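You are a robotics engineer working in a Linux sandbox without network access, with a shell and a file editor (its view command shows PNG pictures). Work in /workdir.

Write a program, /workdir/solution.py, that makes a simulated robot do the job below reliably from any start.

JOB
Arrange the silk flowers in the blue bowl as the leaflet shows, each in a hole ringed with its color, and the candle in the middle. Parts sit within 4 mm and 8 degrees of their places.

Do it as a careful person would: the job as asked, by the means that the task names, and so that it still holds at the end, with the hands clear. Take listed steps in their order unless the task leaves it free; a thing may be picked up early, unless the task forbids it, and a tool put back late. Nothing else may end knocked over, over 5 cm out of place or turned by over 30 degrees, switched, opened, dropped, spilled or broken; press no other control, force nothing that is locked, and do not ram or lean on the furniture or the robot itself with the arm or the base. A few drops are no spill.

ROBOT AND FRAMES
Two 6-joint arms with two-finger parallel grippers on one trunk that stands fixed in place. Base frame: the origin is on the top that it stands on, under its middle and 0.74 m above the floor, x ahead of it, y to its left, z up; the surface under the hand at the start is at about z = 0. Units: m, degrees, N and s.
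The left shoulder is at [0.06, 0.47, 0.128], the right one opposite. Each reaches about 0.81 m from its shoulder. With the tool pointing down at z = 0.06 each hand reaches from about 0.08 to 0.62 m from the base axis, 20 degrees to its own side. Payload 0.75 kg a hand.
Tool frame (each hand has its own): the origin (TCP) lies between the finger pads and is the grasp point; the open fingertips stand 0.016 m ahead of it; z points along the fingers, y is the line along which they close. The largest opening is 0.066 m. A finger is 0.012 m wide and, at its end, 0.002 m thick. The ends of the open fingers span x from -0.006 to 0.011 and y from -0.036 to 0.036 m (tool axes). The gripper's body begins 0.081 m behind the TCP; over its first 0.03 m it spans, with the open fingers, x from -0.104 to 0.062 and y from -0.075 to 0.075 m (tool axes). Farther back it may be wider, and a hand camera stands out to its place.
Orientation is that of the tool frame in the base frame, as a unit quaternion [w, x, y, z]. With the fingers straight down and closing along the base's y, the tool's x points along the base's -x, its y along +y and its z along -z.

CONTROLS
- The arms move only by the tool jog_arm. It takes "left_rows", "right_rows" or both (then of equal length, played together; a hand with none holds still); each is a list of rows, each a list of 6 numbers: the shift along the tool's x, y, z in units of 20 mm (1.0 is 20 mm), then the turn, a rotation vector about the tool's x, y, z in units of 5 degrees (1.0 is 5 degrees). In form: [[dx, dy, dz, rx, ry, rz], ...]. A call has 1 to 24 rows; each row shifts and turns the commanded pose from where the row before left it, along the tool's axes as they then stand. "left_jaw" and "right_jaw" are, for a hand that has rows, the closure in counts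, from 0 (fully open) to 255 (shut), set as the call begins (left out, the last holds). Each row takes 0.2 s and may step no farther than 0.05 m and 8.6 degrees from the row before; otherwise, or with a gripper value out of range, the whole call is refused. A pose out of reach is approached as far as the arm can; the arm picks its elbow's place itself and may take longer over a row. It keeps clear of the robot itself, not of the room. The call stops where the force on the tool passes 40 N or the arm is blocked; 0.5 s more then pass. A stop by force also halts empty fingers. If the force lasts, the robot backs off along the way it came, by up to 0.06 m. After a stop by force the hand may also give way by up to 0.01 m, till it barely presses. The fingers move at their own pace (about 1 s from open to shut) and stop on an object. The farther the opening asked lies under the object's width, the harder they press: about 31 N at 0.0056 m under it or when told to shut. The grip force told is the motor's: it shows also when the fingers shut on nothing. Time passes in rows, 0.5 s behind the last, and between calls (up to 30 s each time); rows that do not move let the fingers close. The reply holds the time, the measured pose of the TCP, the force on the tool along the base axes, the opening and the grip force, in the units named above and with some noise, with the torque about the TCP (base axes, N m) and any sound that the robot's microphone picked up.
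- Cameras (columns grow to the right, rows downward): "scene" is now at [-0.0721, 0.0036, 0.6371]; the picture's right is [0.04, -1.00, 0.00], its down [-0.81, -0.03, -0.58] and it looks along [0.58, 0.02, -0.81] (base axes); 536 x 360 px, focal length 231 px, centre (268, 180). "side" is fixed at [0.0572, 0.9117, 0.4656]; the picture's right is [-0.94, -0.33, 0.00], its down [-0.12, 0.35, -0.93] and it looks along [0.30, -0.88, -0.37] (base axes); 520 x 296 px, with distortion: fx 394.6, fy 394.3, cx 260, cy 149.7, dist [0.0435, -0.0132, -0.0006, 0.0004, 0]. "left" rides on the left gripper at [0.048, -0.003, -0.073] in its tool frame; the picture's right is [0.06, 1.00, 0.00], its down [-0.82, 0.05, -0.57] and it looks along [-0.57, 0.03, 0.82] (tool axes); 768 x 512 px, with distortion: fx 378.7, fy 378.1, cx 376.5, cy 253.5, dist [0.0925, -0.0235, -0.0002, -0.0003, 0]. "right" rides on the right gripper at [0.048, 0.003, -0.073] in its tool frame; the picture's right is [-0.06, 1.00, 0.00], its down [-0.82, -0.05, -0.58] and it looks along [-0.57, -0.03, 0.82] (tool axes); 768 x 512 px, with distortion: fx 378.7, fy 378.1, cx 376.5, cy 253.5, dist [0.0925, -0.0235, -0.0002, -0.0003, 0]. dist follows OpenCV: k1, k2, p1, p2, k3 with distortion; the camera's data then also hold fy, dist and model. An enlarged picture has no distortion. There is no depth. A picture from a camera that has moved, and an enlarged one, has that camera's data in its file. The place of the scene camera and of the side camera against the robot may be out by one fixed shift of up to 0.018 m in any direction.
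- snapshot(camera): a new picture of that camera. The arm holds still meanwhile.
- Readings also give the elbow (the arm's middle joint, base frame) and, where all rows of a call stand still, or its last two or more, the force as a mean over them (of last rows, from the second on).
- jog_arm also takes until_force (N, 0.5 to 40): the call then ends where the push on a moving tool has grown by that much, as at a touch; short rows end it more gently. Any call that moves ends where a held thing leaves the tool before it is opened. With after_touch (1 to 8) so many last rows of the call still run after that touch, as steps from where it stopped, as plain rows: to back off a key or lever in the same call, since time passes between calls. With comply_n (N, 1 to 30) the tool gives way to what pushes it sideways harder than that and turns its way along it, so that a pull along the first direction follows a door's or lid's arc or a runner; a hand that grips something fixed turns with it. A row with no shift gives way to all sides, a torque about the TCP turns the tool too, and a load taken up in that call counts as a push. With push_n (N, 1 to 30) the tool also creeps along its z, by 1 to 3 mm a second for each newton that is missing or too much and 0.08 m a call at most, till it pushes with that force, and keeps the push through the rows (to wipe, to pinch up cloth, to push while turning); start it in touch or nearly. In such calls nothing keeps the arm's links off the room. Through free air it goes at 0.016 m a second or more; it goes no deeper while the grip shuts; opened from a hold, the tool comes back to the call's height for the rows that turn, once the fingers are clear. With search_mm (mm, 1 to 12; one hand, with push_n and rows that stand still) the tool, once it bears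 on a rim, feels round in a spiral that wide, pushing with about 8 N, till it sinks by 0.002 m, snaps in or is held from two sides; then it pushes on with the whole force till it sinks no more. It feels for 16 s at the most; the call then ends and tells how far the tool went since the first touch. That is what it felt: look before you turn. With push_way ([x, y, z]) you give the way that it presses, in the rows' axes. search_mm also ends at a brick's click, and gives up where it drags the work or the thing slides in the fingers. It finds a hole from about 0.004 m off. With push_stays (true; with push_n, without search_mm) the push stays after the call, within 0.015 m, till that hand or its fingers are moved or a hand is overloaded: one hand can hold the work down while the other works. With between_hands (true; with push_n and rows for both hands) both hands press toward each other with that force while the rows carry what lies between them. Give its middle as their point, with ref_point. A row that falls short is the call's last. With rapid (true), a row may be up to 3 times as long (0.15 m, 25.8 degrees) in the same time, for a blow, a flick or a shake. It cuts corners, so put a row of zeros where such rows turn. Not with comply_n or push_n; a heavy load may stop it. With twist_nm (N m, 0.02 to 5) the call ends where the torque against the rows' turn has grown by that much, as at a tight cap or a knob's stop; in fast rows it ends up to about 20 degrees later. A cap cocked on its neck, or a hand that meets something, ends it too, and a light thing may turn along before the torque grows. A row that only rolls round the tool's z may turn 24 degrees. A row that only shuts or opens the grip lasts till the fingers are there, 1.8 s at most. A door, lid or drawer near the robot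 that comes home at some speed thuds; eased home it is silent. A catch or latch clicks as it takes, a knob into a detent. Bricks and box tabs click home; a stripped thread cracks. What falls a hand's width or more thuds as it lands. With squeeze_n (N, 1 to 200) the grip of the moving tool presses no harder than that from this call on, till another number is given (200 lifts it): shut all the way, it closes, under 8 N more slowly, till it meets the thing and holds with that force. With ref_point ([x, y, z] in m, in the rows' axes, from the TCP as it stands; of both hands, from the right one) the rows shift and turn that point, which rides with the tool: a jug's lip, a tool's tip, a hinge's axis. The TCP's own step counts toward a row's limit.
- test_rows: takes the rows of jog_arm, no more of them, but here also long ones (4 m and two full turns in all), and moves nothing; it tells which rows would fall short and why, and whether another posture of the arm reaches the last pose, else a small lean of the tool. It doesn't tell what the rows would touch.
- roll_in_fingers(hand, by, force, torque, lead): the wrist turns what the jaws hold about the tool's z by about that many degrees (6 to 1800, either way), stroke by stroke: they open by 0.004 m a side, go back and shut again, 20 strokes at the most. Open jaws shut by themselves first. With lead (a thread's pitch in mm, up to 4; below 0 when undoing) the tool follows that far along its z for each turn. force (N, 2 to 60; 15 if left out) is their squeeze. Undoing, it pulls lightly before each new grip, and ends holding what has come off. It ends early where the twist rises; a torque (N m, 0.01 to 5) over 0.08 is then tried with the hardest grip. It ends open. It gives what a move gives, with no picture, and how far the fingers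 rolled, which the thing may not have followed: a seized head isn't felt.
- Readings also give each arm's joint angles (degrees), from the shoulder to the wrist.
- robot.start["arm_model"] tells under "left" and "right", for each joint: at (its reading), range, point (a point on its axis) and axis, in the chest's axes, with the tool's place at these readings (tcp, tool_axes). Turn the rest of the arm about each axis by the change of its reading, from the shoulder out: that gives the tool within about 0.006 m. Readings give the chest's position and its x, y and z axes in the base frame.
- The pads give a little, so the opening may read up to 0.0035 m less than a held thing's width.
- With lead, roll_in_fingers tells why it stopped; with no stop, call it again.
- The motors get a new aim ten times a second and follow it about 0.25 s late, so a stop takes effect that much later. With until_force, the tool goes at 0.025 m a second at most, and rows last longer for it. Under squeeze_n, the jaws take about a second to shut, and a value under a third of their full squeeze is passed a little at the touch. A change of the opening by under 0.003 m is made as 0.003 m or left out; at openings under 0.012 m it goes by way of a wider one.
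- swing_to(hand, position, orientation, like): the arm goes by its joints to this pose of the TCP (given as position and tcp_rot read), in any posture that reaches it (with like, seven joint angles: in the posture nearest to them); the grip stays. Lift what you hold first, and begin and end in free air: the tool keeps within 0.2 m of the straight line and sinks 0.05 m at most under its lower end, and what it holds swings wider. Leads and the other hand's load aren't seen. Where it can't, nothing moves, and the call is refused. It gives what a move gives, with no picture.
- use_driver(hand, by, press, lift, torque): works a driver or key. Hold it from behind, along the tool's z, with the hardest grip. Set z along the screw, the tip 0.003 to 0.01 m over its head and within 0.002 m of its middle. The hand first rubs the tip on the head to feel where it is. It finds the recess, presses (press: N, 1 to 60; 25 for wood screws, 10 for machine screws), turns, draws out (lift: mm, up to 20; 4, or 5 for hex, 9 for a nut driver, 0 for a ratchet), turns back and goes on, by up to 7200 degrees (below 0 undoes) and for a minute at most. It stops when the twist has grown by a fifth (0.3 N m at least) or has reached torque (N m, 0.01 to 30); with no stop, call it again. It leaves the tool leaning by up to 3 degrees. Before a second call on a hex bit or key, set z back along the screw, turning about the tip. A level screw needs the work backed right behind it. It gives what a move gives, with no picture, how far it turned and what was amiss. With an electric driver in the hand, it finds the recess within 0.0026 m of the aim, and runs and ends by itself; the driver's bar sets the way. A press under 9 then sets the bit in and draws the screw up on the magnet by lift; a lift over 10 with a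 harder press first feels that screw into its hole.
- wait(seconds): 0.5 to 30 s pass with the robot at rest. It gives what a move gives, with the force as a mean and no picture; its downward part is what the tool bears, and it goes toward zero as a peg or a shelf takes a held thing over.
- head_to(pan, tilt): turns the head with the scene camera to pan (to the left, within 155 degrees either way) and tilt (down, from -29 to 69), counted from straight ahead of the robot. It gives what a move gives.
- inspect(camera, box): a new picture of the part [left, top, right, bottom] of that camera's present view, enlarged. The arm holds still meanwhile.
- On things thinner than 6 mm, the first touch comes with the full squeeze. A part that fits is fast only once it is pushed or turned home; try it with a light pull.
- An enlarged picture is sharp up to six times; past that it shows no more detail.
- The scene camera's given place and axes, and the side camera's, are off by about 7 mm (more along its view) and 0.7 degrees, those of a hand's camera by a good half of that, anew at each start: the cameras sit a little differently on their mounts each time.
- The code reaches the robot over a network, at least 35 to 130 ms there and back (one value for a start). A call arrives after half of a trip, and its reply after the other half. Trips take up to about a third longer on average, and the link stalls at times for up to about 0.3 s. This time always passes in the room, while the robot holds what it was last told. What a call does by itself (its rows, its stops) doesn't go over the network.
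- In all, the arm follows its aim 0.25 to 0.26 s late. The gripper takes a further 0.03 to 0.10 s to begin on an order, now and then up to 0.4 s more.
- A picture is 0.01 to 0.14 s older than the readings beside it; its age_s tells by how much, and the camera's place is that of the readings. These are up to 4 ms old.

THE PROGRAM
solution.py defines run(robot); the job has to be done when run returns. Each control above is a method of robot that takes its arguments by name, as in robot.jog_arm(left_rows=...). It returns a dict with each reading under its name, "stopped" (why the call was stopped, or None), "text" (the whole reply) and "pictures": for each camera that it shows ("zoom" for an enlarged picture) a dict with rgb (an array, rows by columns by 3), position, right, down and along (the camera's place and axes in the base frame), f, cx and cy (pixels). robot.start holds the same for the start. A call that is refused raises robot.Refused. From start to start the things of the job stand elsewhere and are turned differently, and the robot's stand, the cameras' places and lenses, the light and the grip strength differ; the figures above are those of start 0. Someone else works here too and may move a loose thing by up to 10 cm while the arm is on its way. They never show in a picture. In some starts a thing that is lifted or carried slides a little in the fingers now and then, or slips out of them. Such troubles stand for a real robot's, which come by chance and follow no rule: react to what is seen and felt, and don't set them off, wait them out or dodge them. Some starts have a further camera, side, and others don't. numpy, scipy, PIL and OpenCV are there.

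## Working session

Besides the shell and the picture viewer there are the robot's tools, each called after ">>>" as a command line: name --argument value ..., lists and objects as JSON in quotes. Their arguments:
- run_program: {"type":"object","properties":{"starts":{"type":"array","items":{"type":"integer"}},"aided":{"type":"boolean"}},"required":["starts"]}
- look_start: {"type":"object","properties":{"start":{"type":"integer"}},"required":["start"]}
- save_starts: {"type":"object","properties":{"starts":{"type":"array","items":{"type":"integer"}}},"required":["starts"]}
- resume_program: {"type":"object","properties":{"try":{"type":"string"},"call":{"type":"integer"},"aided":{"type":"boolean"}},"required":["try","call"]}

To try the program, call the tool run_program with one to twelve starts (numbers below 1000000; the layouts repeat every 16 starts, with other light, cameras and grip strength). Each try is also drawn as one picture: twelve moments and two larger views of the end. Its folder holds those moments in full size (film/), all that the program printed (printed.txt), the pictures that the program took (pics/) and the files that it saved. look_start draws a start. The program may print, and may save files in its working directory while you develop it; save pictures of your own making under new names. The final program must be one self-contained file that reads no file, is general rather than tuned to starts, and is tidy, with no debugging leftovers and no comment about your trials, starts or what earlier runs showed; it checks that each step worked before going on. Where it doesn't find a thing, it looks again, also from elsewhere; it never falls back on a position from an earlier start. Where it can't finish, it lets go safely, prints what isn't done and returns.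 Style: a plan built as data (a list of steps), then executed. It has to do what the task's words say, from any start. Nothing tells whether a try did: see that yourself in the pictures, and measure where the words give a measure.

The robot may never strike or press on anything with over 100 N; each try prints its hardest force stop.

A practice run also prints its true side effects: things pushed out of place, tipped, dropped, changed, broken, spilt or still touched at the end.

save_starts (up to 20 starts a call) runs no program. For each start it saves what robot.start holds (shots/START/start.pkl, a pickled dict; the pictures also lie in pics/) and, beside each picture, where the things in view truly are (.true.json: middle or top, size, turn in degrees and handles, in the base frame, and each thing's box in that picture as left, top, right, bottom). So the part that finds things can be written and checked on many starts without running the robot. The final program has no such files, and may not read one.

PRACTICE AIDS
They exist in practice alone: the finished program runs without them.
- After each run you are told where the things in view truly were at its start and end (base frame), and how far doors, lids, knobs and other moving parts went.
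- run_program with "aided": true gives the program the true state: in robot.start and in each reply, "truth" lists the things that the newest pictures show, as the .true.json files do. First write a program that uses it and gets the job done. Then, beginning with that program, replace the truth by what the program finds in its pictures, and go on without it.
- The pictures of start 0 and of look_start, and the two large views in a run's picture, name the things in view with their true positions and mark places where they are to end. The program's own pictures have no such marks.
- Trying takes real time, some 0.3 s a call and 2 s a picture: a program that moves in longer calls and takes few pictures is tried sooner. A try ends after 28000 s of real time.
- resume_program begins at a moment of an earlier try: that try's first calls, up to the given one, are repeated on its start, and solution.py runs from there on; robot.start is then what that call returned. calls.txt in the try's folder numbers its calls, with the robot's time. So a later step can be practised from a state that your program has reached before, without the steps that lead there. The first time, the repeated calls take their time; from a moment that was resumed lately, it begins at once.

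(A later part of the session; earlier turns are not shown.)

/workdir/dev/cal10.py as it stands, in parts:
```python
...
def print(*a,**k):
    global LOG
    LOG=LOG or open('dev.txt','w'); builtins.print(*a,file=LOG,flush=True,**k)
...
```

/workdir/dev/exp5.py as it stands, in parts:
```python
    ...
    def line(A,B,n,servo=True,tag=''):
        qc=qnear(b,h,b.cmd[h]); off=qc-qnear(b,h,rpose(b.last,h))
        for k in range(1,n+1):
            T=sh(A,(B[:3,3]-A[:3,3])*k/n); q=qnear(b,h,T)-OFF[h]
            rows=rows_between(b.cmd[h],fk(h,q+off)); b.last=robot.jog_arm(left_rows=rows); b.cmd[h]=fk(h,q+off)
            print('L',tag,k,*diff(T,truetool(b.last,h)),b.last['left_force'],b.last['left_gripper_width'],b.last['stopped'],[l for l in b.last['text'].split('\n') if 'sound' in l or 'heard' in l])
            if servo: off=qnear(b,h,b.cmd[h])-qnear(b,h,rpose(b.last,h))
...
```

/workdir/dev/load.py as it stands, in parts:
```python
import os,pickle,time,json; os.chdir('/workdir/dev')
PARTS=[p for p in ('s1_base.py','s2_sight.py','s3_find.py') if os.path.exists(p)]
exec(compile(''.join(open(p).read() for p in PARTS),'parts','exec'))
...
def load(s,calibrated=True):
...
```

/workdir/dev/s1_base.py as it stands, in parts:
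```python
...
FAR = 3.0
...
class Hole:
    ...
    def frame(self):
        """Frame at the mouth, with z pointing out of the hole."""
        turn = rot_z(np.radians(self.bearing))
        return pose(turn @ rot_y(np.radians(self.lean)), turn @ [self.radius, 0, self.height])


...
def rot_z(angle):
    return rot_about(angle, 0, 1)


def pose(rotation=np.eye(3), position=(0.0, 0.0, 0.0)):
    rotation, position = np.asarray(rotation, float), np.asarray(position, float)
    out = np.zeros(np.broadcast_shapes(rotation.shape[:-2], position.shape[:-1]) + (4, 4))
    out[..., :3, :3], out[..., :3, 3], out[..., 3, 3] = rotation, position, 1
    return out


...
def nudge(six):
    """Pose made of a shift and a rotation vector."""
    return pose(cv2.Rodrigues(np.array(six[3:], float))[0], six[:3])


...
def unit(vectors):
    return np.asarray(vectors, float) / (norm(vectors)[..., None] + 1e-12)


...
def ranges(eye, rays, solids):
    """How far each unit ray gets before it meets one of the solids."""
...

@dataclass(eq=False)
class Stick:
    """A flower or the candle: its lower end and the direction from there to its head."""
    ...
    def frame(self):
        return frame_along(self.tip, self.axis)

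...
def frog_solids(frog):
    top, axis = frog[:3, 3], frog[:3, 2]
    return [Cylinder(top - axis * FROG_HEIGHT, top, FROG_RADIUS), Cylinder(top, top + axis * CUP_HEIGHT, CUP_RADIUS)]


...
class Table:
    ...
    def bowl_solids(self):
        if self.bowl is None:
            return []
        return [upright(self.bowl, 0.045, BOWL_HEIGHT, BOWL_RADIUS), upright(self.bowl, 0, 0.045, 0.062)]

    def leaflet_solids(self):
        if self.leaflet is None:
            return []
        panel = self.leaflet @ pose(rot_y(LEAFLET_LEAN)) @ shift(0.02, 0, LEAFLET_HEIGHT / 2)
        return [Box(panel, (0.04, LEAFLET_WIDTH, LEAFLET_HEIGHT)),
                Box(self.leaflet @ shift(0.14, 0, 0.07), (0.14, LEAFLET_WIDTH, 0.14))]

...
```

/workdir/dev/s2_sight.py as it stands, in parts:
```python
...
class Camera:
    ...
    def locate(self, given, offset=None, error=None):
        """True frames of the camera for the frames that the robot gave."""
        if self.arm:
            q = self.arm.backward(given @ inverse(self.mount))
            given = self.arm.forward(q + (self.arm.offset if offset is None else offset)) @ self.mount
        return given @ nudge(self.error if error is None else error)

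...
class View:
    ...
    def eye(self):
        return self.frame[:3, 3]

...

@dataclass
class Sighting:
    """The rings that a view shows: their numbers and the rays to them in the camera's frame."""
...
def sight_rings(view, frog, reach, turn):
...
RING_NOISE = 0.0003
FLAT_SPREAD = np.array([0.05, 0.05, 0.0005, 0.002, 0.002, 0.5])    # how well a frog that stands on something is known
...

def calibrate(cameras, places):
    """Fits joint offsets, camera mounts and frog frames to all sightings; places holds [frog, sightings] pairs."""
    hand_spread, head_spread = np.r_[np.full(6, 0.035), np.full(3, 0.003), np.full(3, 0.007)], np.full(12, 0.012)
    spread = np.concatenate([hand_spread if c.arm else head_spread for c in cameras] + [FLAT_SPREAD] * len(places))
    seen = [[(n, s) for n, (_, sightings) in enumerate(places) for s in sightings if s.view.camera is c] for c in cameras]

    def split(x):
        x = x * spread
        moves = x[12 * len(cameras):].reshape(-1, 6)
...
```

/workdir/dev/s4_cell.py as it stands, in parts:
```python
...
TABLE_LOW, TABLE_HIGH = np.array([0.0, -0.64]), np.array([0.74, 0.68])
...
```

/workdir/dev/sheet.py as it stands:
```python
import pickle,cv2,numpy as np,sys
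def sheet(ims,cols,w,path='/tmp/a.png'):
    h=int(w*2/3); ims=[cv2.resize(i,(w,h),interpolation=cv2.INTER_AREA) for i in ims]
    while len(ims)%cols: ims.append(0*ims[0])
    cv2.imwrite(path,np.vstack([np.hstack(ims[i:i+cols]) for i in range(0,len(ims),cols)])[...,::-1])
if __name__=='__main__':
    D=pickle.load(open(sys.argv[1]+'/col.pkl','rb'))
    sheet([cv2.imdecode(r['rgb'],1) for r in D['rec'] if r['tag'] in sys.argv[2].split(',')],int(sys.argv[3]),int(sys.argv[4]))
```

View /tmp/a.png

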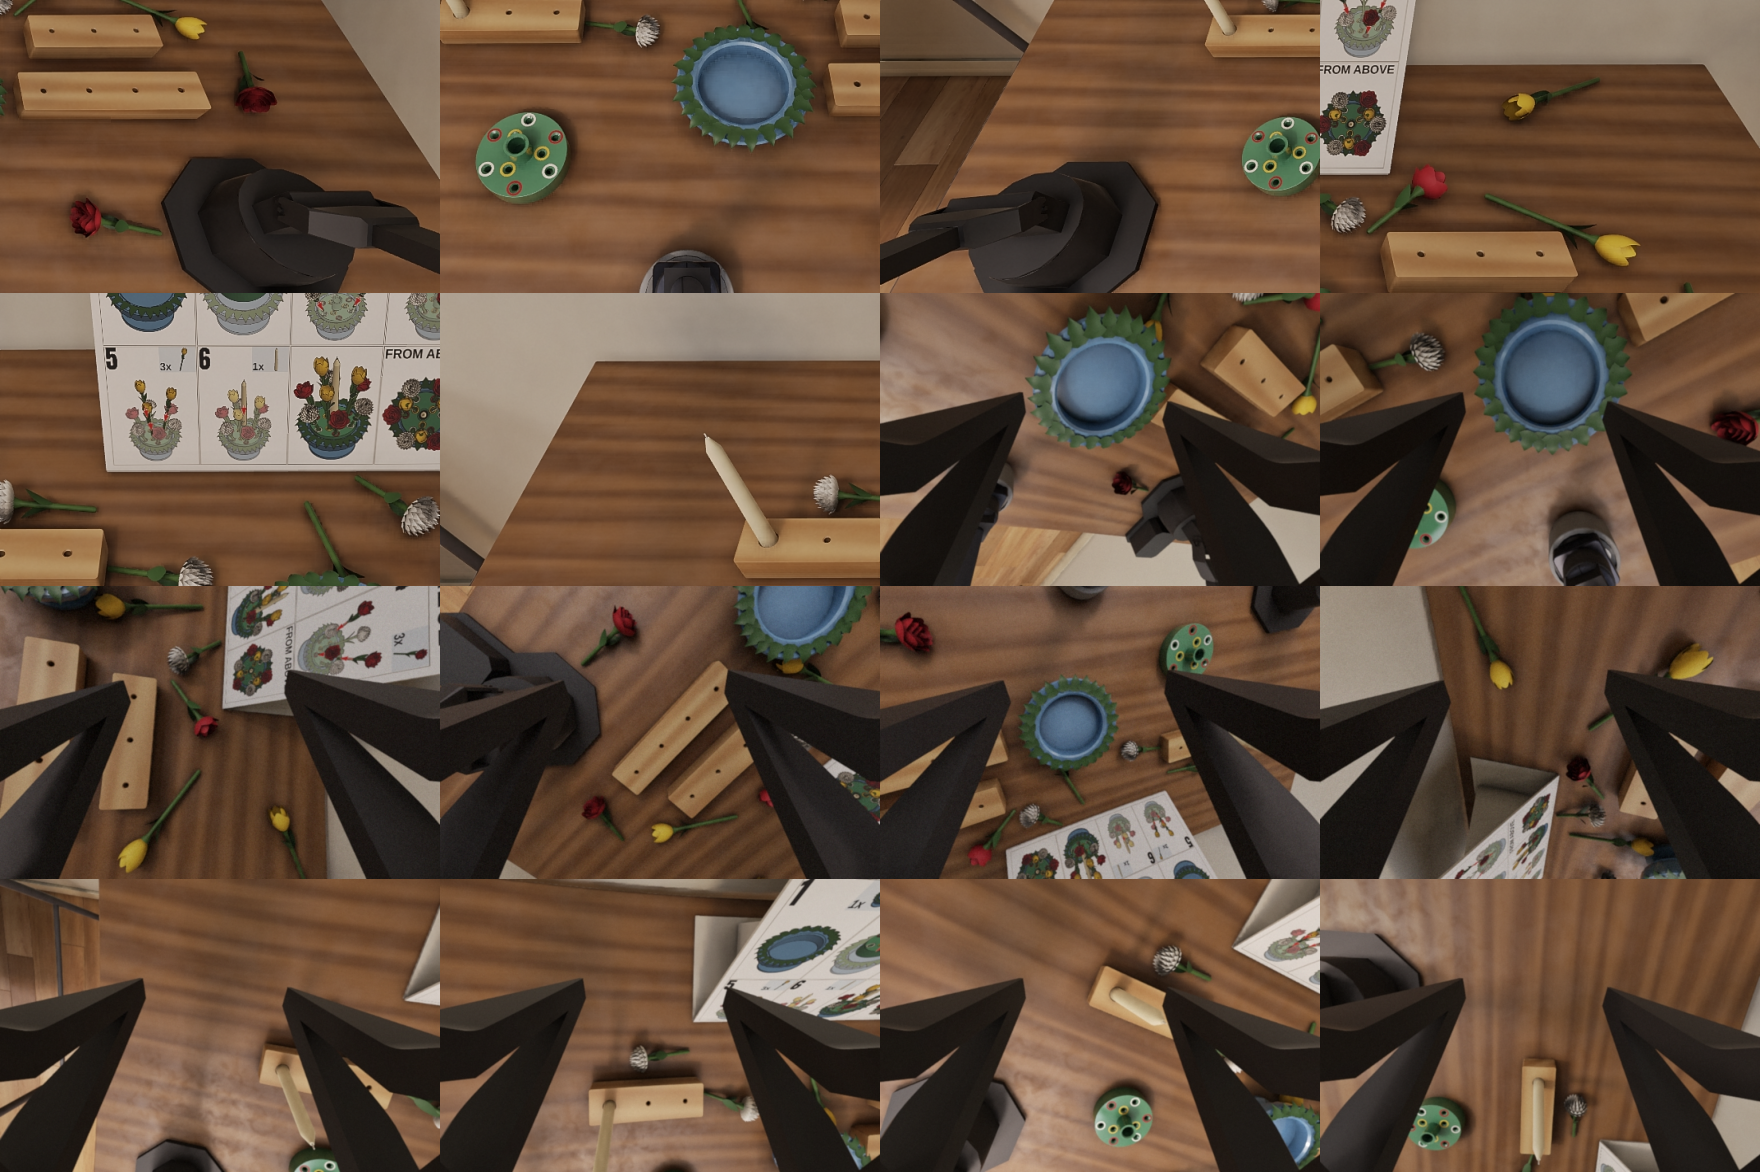

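```bash
cd /workdir/dev; python3 - <<'E'
s=open('s2_sight.py').read()
a=s.index('def calibrate(')
s=s[:a]+'''def levelled(frog, height):
    return pose(rot_z(np.arctan2(frog[1, 0], frog[0, 0])), [frog[0, 3], frog[1, 3], height])


@dataclass
class Stand:
    """The frog standing level at one place, and the sightings of it there."""
    height: float
    frog: np.ndarray
    sightings: list


def calibrate(cameras, stands):
    """Fits the joint offsets, the camera mounts and the frog's frames to all sightings."""
    hand_spread, head_spread = np.r_[np.full(6, 0.03), np.full(3, 0.003), np.full(3, 0.006)], np.full(12, 0.011)
    spread = np.concatenate([hand_spread if c.arm else head_spread for c in cameras] + [FLAT_SPREAD] * len(stands))
    seen = [[(n, s) for n, stand in enumerate(stands) for s in stand.sightings if s.view.camera is c] for c in cameras]
    guesses = [levelled(stand.frog, stand.height) for stand in stands]

    def split(x):
        errors, moves = np.split(x * spread, [12 * len(cameras)])
        return errors.reshape(-1, 2, 6), [guess @ nudge(move) for guess, move in zip(guesses, moves.reshape(-1, 6))]

    def misses(x):
        errors, frogs = split(x)
        out = [x * RING_NOISE]
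        for camera, error, pairs in zip(cameras, errors, seen):
            frames = camera.locate(np.reshape([s.view.given for _, s in pairs], (-1, 4, 4)), *error)
            out += [s.misses(frame, frogs[n]) for frame, (n, s) in zip(frames, pairs)]
        return np.concatenate(out) / RING_NOISE

    errors, frogs = split(least_squares(misses, np.zeros(len(spread))).x)
    for camera, (offset, error), pairs in zip(cameras, errors, seen):
        camera.error = error
        if camera.arm:
            camera.arm.offset = offset
        for _, sighting in pairs:
            sighting.view.frame = camera.locate(sighting.view.given)
    for stand, frog in zip(stands, frogs):
        stand.frog = frog
    miss, stand, worst = max(((s.miss(stand.frog), stand, s) for stand in stands for s in stand.sightings), key=lambda m: m[0])
    if miss > 4 * RING_NOISE:
        stand.sightings.remove(worst)
        calibrate(cameras, stands)
'''
s=s.replace("@dataclass\nclass Sighting:","@dataclass(eq=False)\nclass Sighting:")
open('s2_sight.py','w').write(s)
s=open('load.py').read()
s=s.replace("import os,pickle,time,json;","import os,pickle,time,json,sys; sys.path.insert(0,'/workdir/dev');")
open('load.py','w').write(s)
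E
cat > /tmp/t.py <<'E'
exec(open('/workdir/dev/load.py').read())
ims=[]
for s in range(16):
    D,V,tb,c=load(s); S=[sight_rings(v,D['frog'],0.02,4) for v in V if v.tag=='cal']; n=[len(x.rings) for x in S]; S=[x for x in S if len(x.rings)>=4]
    st=Stand(0.03,D['frog'],S); calibrate(list(c.values()),[st])
    D['frog']=st.frog; D['offset']=[c[k].arm.offset for k in ('left','right')]; D['error']={k:x.error for k,x in c.items()}; pickle.dump(D,open(f'../data/col{s}.pkl','wb'))
    print(s,len(D['truth']),(D['frog'][:3,3]-tb.frog[:3,3]).round(4)*1000,''.join(map(str,n)),len(st.sightings),round(max(x.miss(st.frog) for x in S)*1000,2)); ims.append(V[0].rgb[40:330,50:485])
sheet(ims,4,480)
E
python3 /tmp/t.py
```

```text
0 16 [ 2.   1.  -0.5] 88877587567676 14 0.35
1 16 [ 2.4 -3.9  0. ] 88788777768778 14 0.17
2 16 [ 7.2 -1.   1.2] 87897687556858 14 0.23
3 16 [-0.   0.7  1.4] 88887887448778 14 0.34
4 16 [ 1.5 -2.7  0.6] 88897787547458 14 0.27
5 16 [ 2.5 -0.9 -2.4] 87788688578695 14 0.45
6 16 [ 5.6 -0.5  1.2] 88888778787786 14 0.26
7 16 [-4.7  0.7 -0.5] 87798796537768 13 0.3
8 16 [ 6.1 -3.6  0.8] 88778976565788 14 0.23
9 16 [-1.1  0.1 -0. ] 88686878648786 14 0.24
10 16 [-2.2 -1.1  0.7] 98889876777479 14 0.21
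11 16 [ 1.4 -0.1 -0.1] 88888888568785 14 0.2
12 15 [-0.9 -2.2 -1. ] 88889875648783 13 0.25
13 16 [-3.6 -1.1 -0.1] 88778887568786 14 0.15
14 16 [4.5 0.1 0.1] 88867799537588 13 0.24
15 16 [ 2.5  1.2 -0. ] 97479988567777 14 0.17
```

View /tmp/a.png

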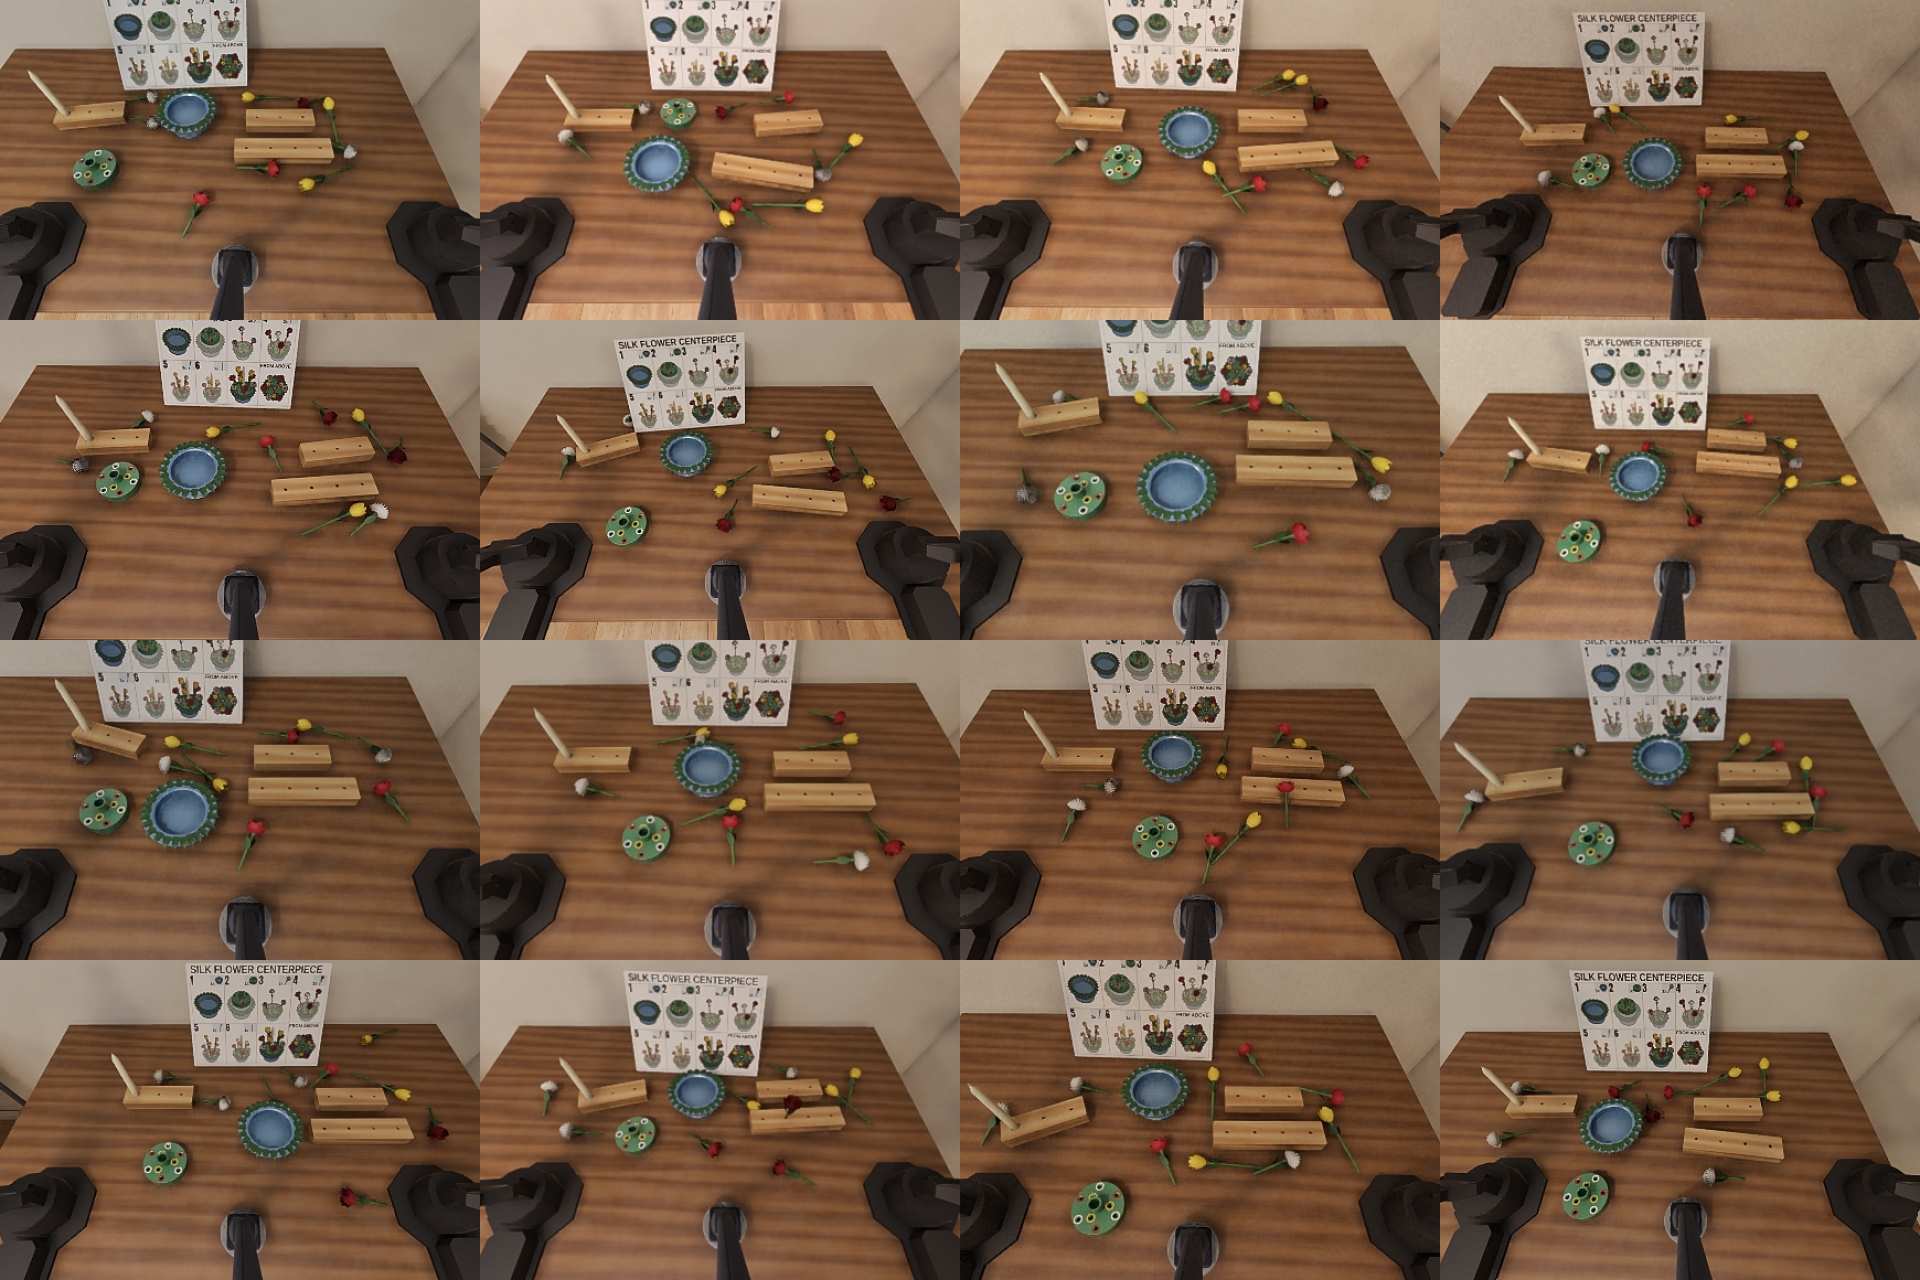

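```bash
cd /workdir/dev; cat > /tmp/t.py <<'E'
exec(open('/workdir/dev/load.py').read())
H=np.zeros((300,300)); H2=np.zeros((300,300)); H3=np.zeros((300,300))
for s in range(16):
    D,V,tb,c=load(s); line={}
    for v in V:
        if v.tag not in('tile','survey'): continue
        L=np.log(cv2.GaussianBlur(v.rgb.astype(np.float32),(0,0),0.7)+6); a=L[...,0]-L[...,1]; b=L[...,1]-L[...,2]; g=L.mean(-1)
        m=(a>0.25)&(a<0.65)&(b>0.2)&(b<0.6)&(g>3.8); w=np.median(L[m],0); line.setdefault(v.camera.name,[]).append((w[0]-w[1],w[1]-w[2],w.mean()))
        # keep only pixels whose rays land on the table and miss the known things
        u,vv=np.meshgrid(np.arange(v.rgb.shape[1]),np.arange(v.rgb.shape[0])); f=(np.stack([u,vv],-1)-v.centre)/v.focal; f=f/(1+v.bend[0]*(f**2).sum(-1,keepdims=True)*0.8)
        r=unit(np.concatenate([f,np.ones(f.shape[:2]+(1,))],-1)@v.frame[:3,:3].T)[::2,::2]; P=v.eye-r*(v.eye[2]/r[...,2:])
        ok=(r[...,2]<0)&(P[...,:2]>TABLE_LOW if 0 else P[...,0]>0)&(P[...,0]<0.72)&(abs(P[...,1])<0.6)&(ranges(v.eye,r,v.blockers+tb.leaflet_solids()+tb.bowl_solids()+frog_solids(tb.frog))==FAR)
        a=(a-w[0]+w[1])[::2,::2][ok]; b=(b-w[1]+w[2])[::2,::2][ok]; g=(g-w.mean())[::2,::2][ok]
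        H+=np.histogram2d(b,a,300,[[-1,2],[-1.2,1.8]])[0]; H2+=np.histogram2d(g,a,300,[[-2,1],[-1.2,1.8]])[0]; H3+=np.histogram2d(g,b,300,[[-2,1],[-1,2]])[0]
    print(s,*[f"{k[0]} {np.mean(x,0).round(2)}±{np.std(x,0).round(2)}" for k,x in line.items()])
out=[]
for h in (H,H2,H3):
    im=cv2.applyColorMap(np.uint8(np.clip(np.log1p(h)*28,0,255)),cv2.COLORMAP_TURBO)[::-1]; im=cv2.resize(im,(600,600),interpolation=cv2.INTER_NEAREST).copy()
    for k in range(0,600,40): im[k,:]=im[k,:]//2+40; im[:,k]=im[:,k]//2+40
    out.append(im)
cv2.imwrite('/tmp/a.png',np.hstack(out))
E
python3 /tmp/t.py
```

```text
0 s [0.36 0.39 4.43]±[0.01 0.02 0.1 ] r [0.39 0.39 4.32]±[0.02 0.04 0.12] l [0.41 0.38 4.44]±[0.02 0.03 0.05]
1 s [0.4  0.39 4.56]±[0.01 0.02 0.09] r [0.35 0.35 4.51]±[0.01 0.02 0.09] l [0.38 0.37 4.45]±[0.01 0.02 0.06]
2 s [0.41 0.42 4.57]±[0.01 0.02 0.09] r [0.36 0.36 4.44]±[0.02 0.03 0.09] l [0.37 0.38 4.48]±[0.01 0.02 0.07]
3 s [0.44 0.45 4.32]±[0.01 0.02 0.09] r [0.4  0.4  4.41]±[0.01 0.02 0.05] l [0.35 0.37 4.38]±[0.01 0.02 0.04]
4 s [0.39 0.4  4.39]±[0.01 0.02 0.1 ] r [0.39 0.38 4.31]±[0.01 0.03 0.1 ] l [0.39 0.4  4.47]±[0.01 0.03 0.08]
5 s [0.4  0.41 4.41]±[0.01 0.02 0.08] r [0.39 0.39 4.22]±[0.02 0.03 0.1 ] l [0.4  0.4  4.53]±[0.01 0.03 0.05]
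6 s [0.36 0.4  4.47]±[0.01 0.02 0.09] r [0.38 0.37 4.33]±[0.01 0.02 0.11] l [0.36 0.33 4.6 ]±[0.01 0.02 0.06]
7 s [0.38 0.42 4.51]±[0.01 0.02 0.09] r [0.4  0.41 4.26]±[0.01 0.02 0.08] l [0.39 0.39 4.31]±[0.01 0.01 0.03]
8 s [0.37 0.39 4.35]±[0.01 0.02 0.09] r [0.38 0.39 4.43]±[0.   0.   0.03] l [0.35 0.34 4.45]±[0.01 0.02 0.03]
9 s [0.4  0.42 4.38]±[0.01 0.02 0.09] r [0.36 0.38 4.27]±[0.02 0.03 0.08] l [0.37 0.4  4.47]±[0.01 0.01 0.03]
10 s [0.43 0.45 4.3 ]±[0.01 0.02 0.09] r [0.41 0.41 4.21]±[0.03 0.05 0.11] l [0.4  0.4  4.51]±[0.02 0.03 0.08]
11 s [0.36 0.38 4.35]±[0.01 0.02 0.09] r [0.37 0.38 4.25]±[0.01 0.02 0.07] l [0.32 0.33 4.38]±[0.01 0.02 0.1 ]
12 s [0.38 0.41 4.35]±[0.01 0.02 0.08] r [0.35 0.35 4.29]±[0.01 0.02 0.1 ] l [0.35 0.36 4.47]±[0.   0.02 0.06]
13 s [0.4  0.42 4.36]±[0.01 0.02 0.1 ] r [0.36 0.37 4.36]±[0.01 0.04 0.08] l [0.41 0.41 4.41]±[0.01 0.01 0.05]
14 s [0.43 0.45 4.29]±[0.01 0.02 0.09] r [0.38 0.38 4.37]±[0.02 0.03 0.12] l [0.37 0.38 4.42]±[0.   0.01 0.03]
15 s [0.4  0.43 4.32]±[0.01 0.02 0.09] r [0.39 0.39 4.36]±[0.01 0.01 0.05] l [0.41 0.4  4.35]±[0.01 0.02 0.06]
```

View /tmp/a.png

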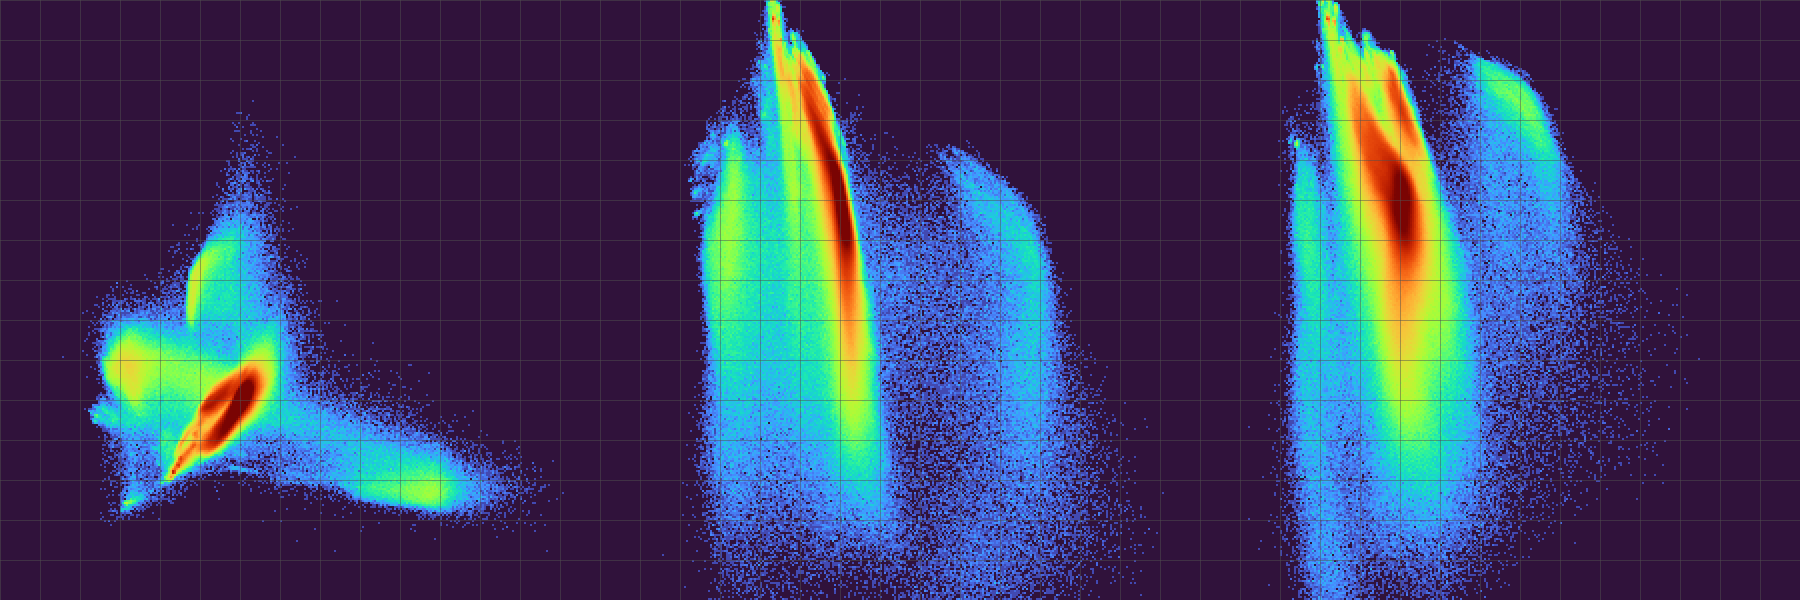

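```bash
cd /workdir/dev; cat > /tmp/t.py <<'E'
exec(open('/workdir/dev/load.py').read())
def ramp(x,a,b): return np.clip((x-a)/(b-a),0,1)
def tones(rgb):
    L=np.log(cv2.GaussianBlur(rgb.astype(np.float32),(0,0),0.7)+6); return np.stack([L[...,0]-L[...,1],L[...,1]-L[...,2],L.mean(-1)],-1)
ims=[]
for s,ks in ((7,(0,5,)),(6,(2,)),(11,(3,)),(3,(8,10)),(14,(12,13)),(5,(11,)),(8,(7,)),(13,(1,)),(0,(12,))):
    D,V,tb,c=load(s); V=[v for v in V if v.tag in('tile','survey')]
    for k in ks:
        v=V[k]; t=tones(v.rgb); m=(t[...,0]>0.25)&(t[...,0]<0.65)&(t[...,1]>0.2)&(t[...,1]<0.6)&(t[...,2]>3.8); a,b,g=np.moveaxis(t-np.median(t[m],0),-1,0)
        M=np.minimum
        green=M(ramp(a,-0.22,-0.48),ramp(b-a,0.2,0.5)); red=ramp(a-b,0.45,0.8); yellow=M(ramp(b,0.28,0.42),M(ramp(a,-0.42,-0.3),ramp(g,-0.9,-0.5)))
        white=M(M(ramp(a+b,-0.3,-0.5),ramp(abs(b-a),0.2,0.1)),ramp(g,-0.9,-0.5)); ivory=M(M(ramp(a,-0.16,-0.24),ramp(abs(b+0.15),0.2,0.1)),M(ramp(g,0.2,0.5),ramp(b-a,0.02,0.07)))
        pine=M(M(ramp(b-a,0.05,0.11),ramp(g,-0.1,0.25)),M(ramp(a,-0.25,-0.19),ramp(b,0.3,0.2))); blue=ramp(a+b,-0.85,-1.05)
        o=sum(x[...,None]*np.array(col) for x,col in ((green,(0,255,0)),(red,(255,0,0)),(yellow,(255,255,0)),(white,(200,200,200)),(ivory,(255,0,255)),(pine,(160,90,0)),(blue,(0,60,255))))
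        ims+=[v.rgb,np.uint8(np.clip(o,0,255))]
sheet(ims,6,330)
E
python3 /tmp/t.py
```

```text
(no output)
```

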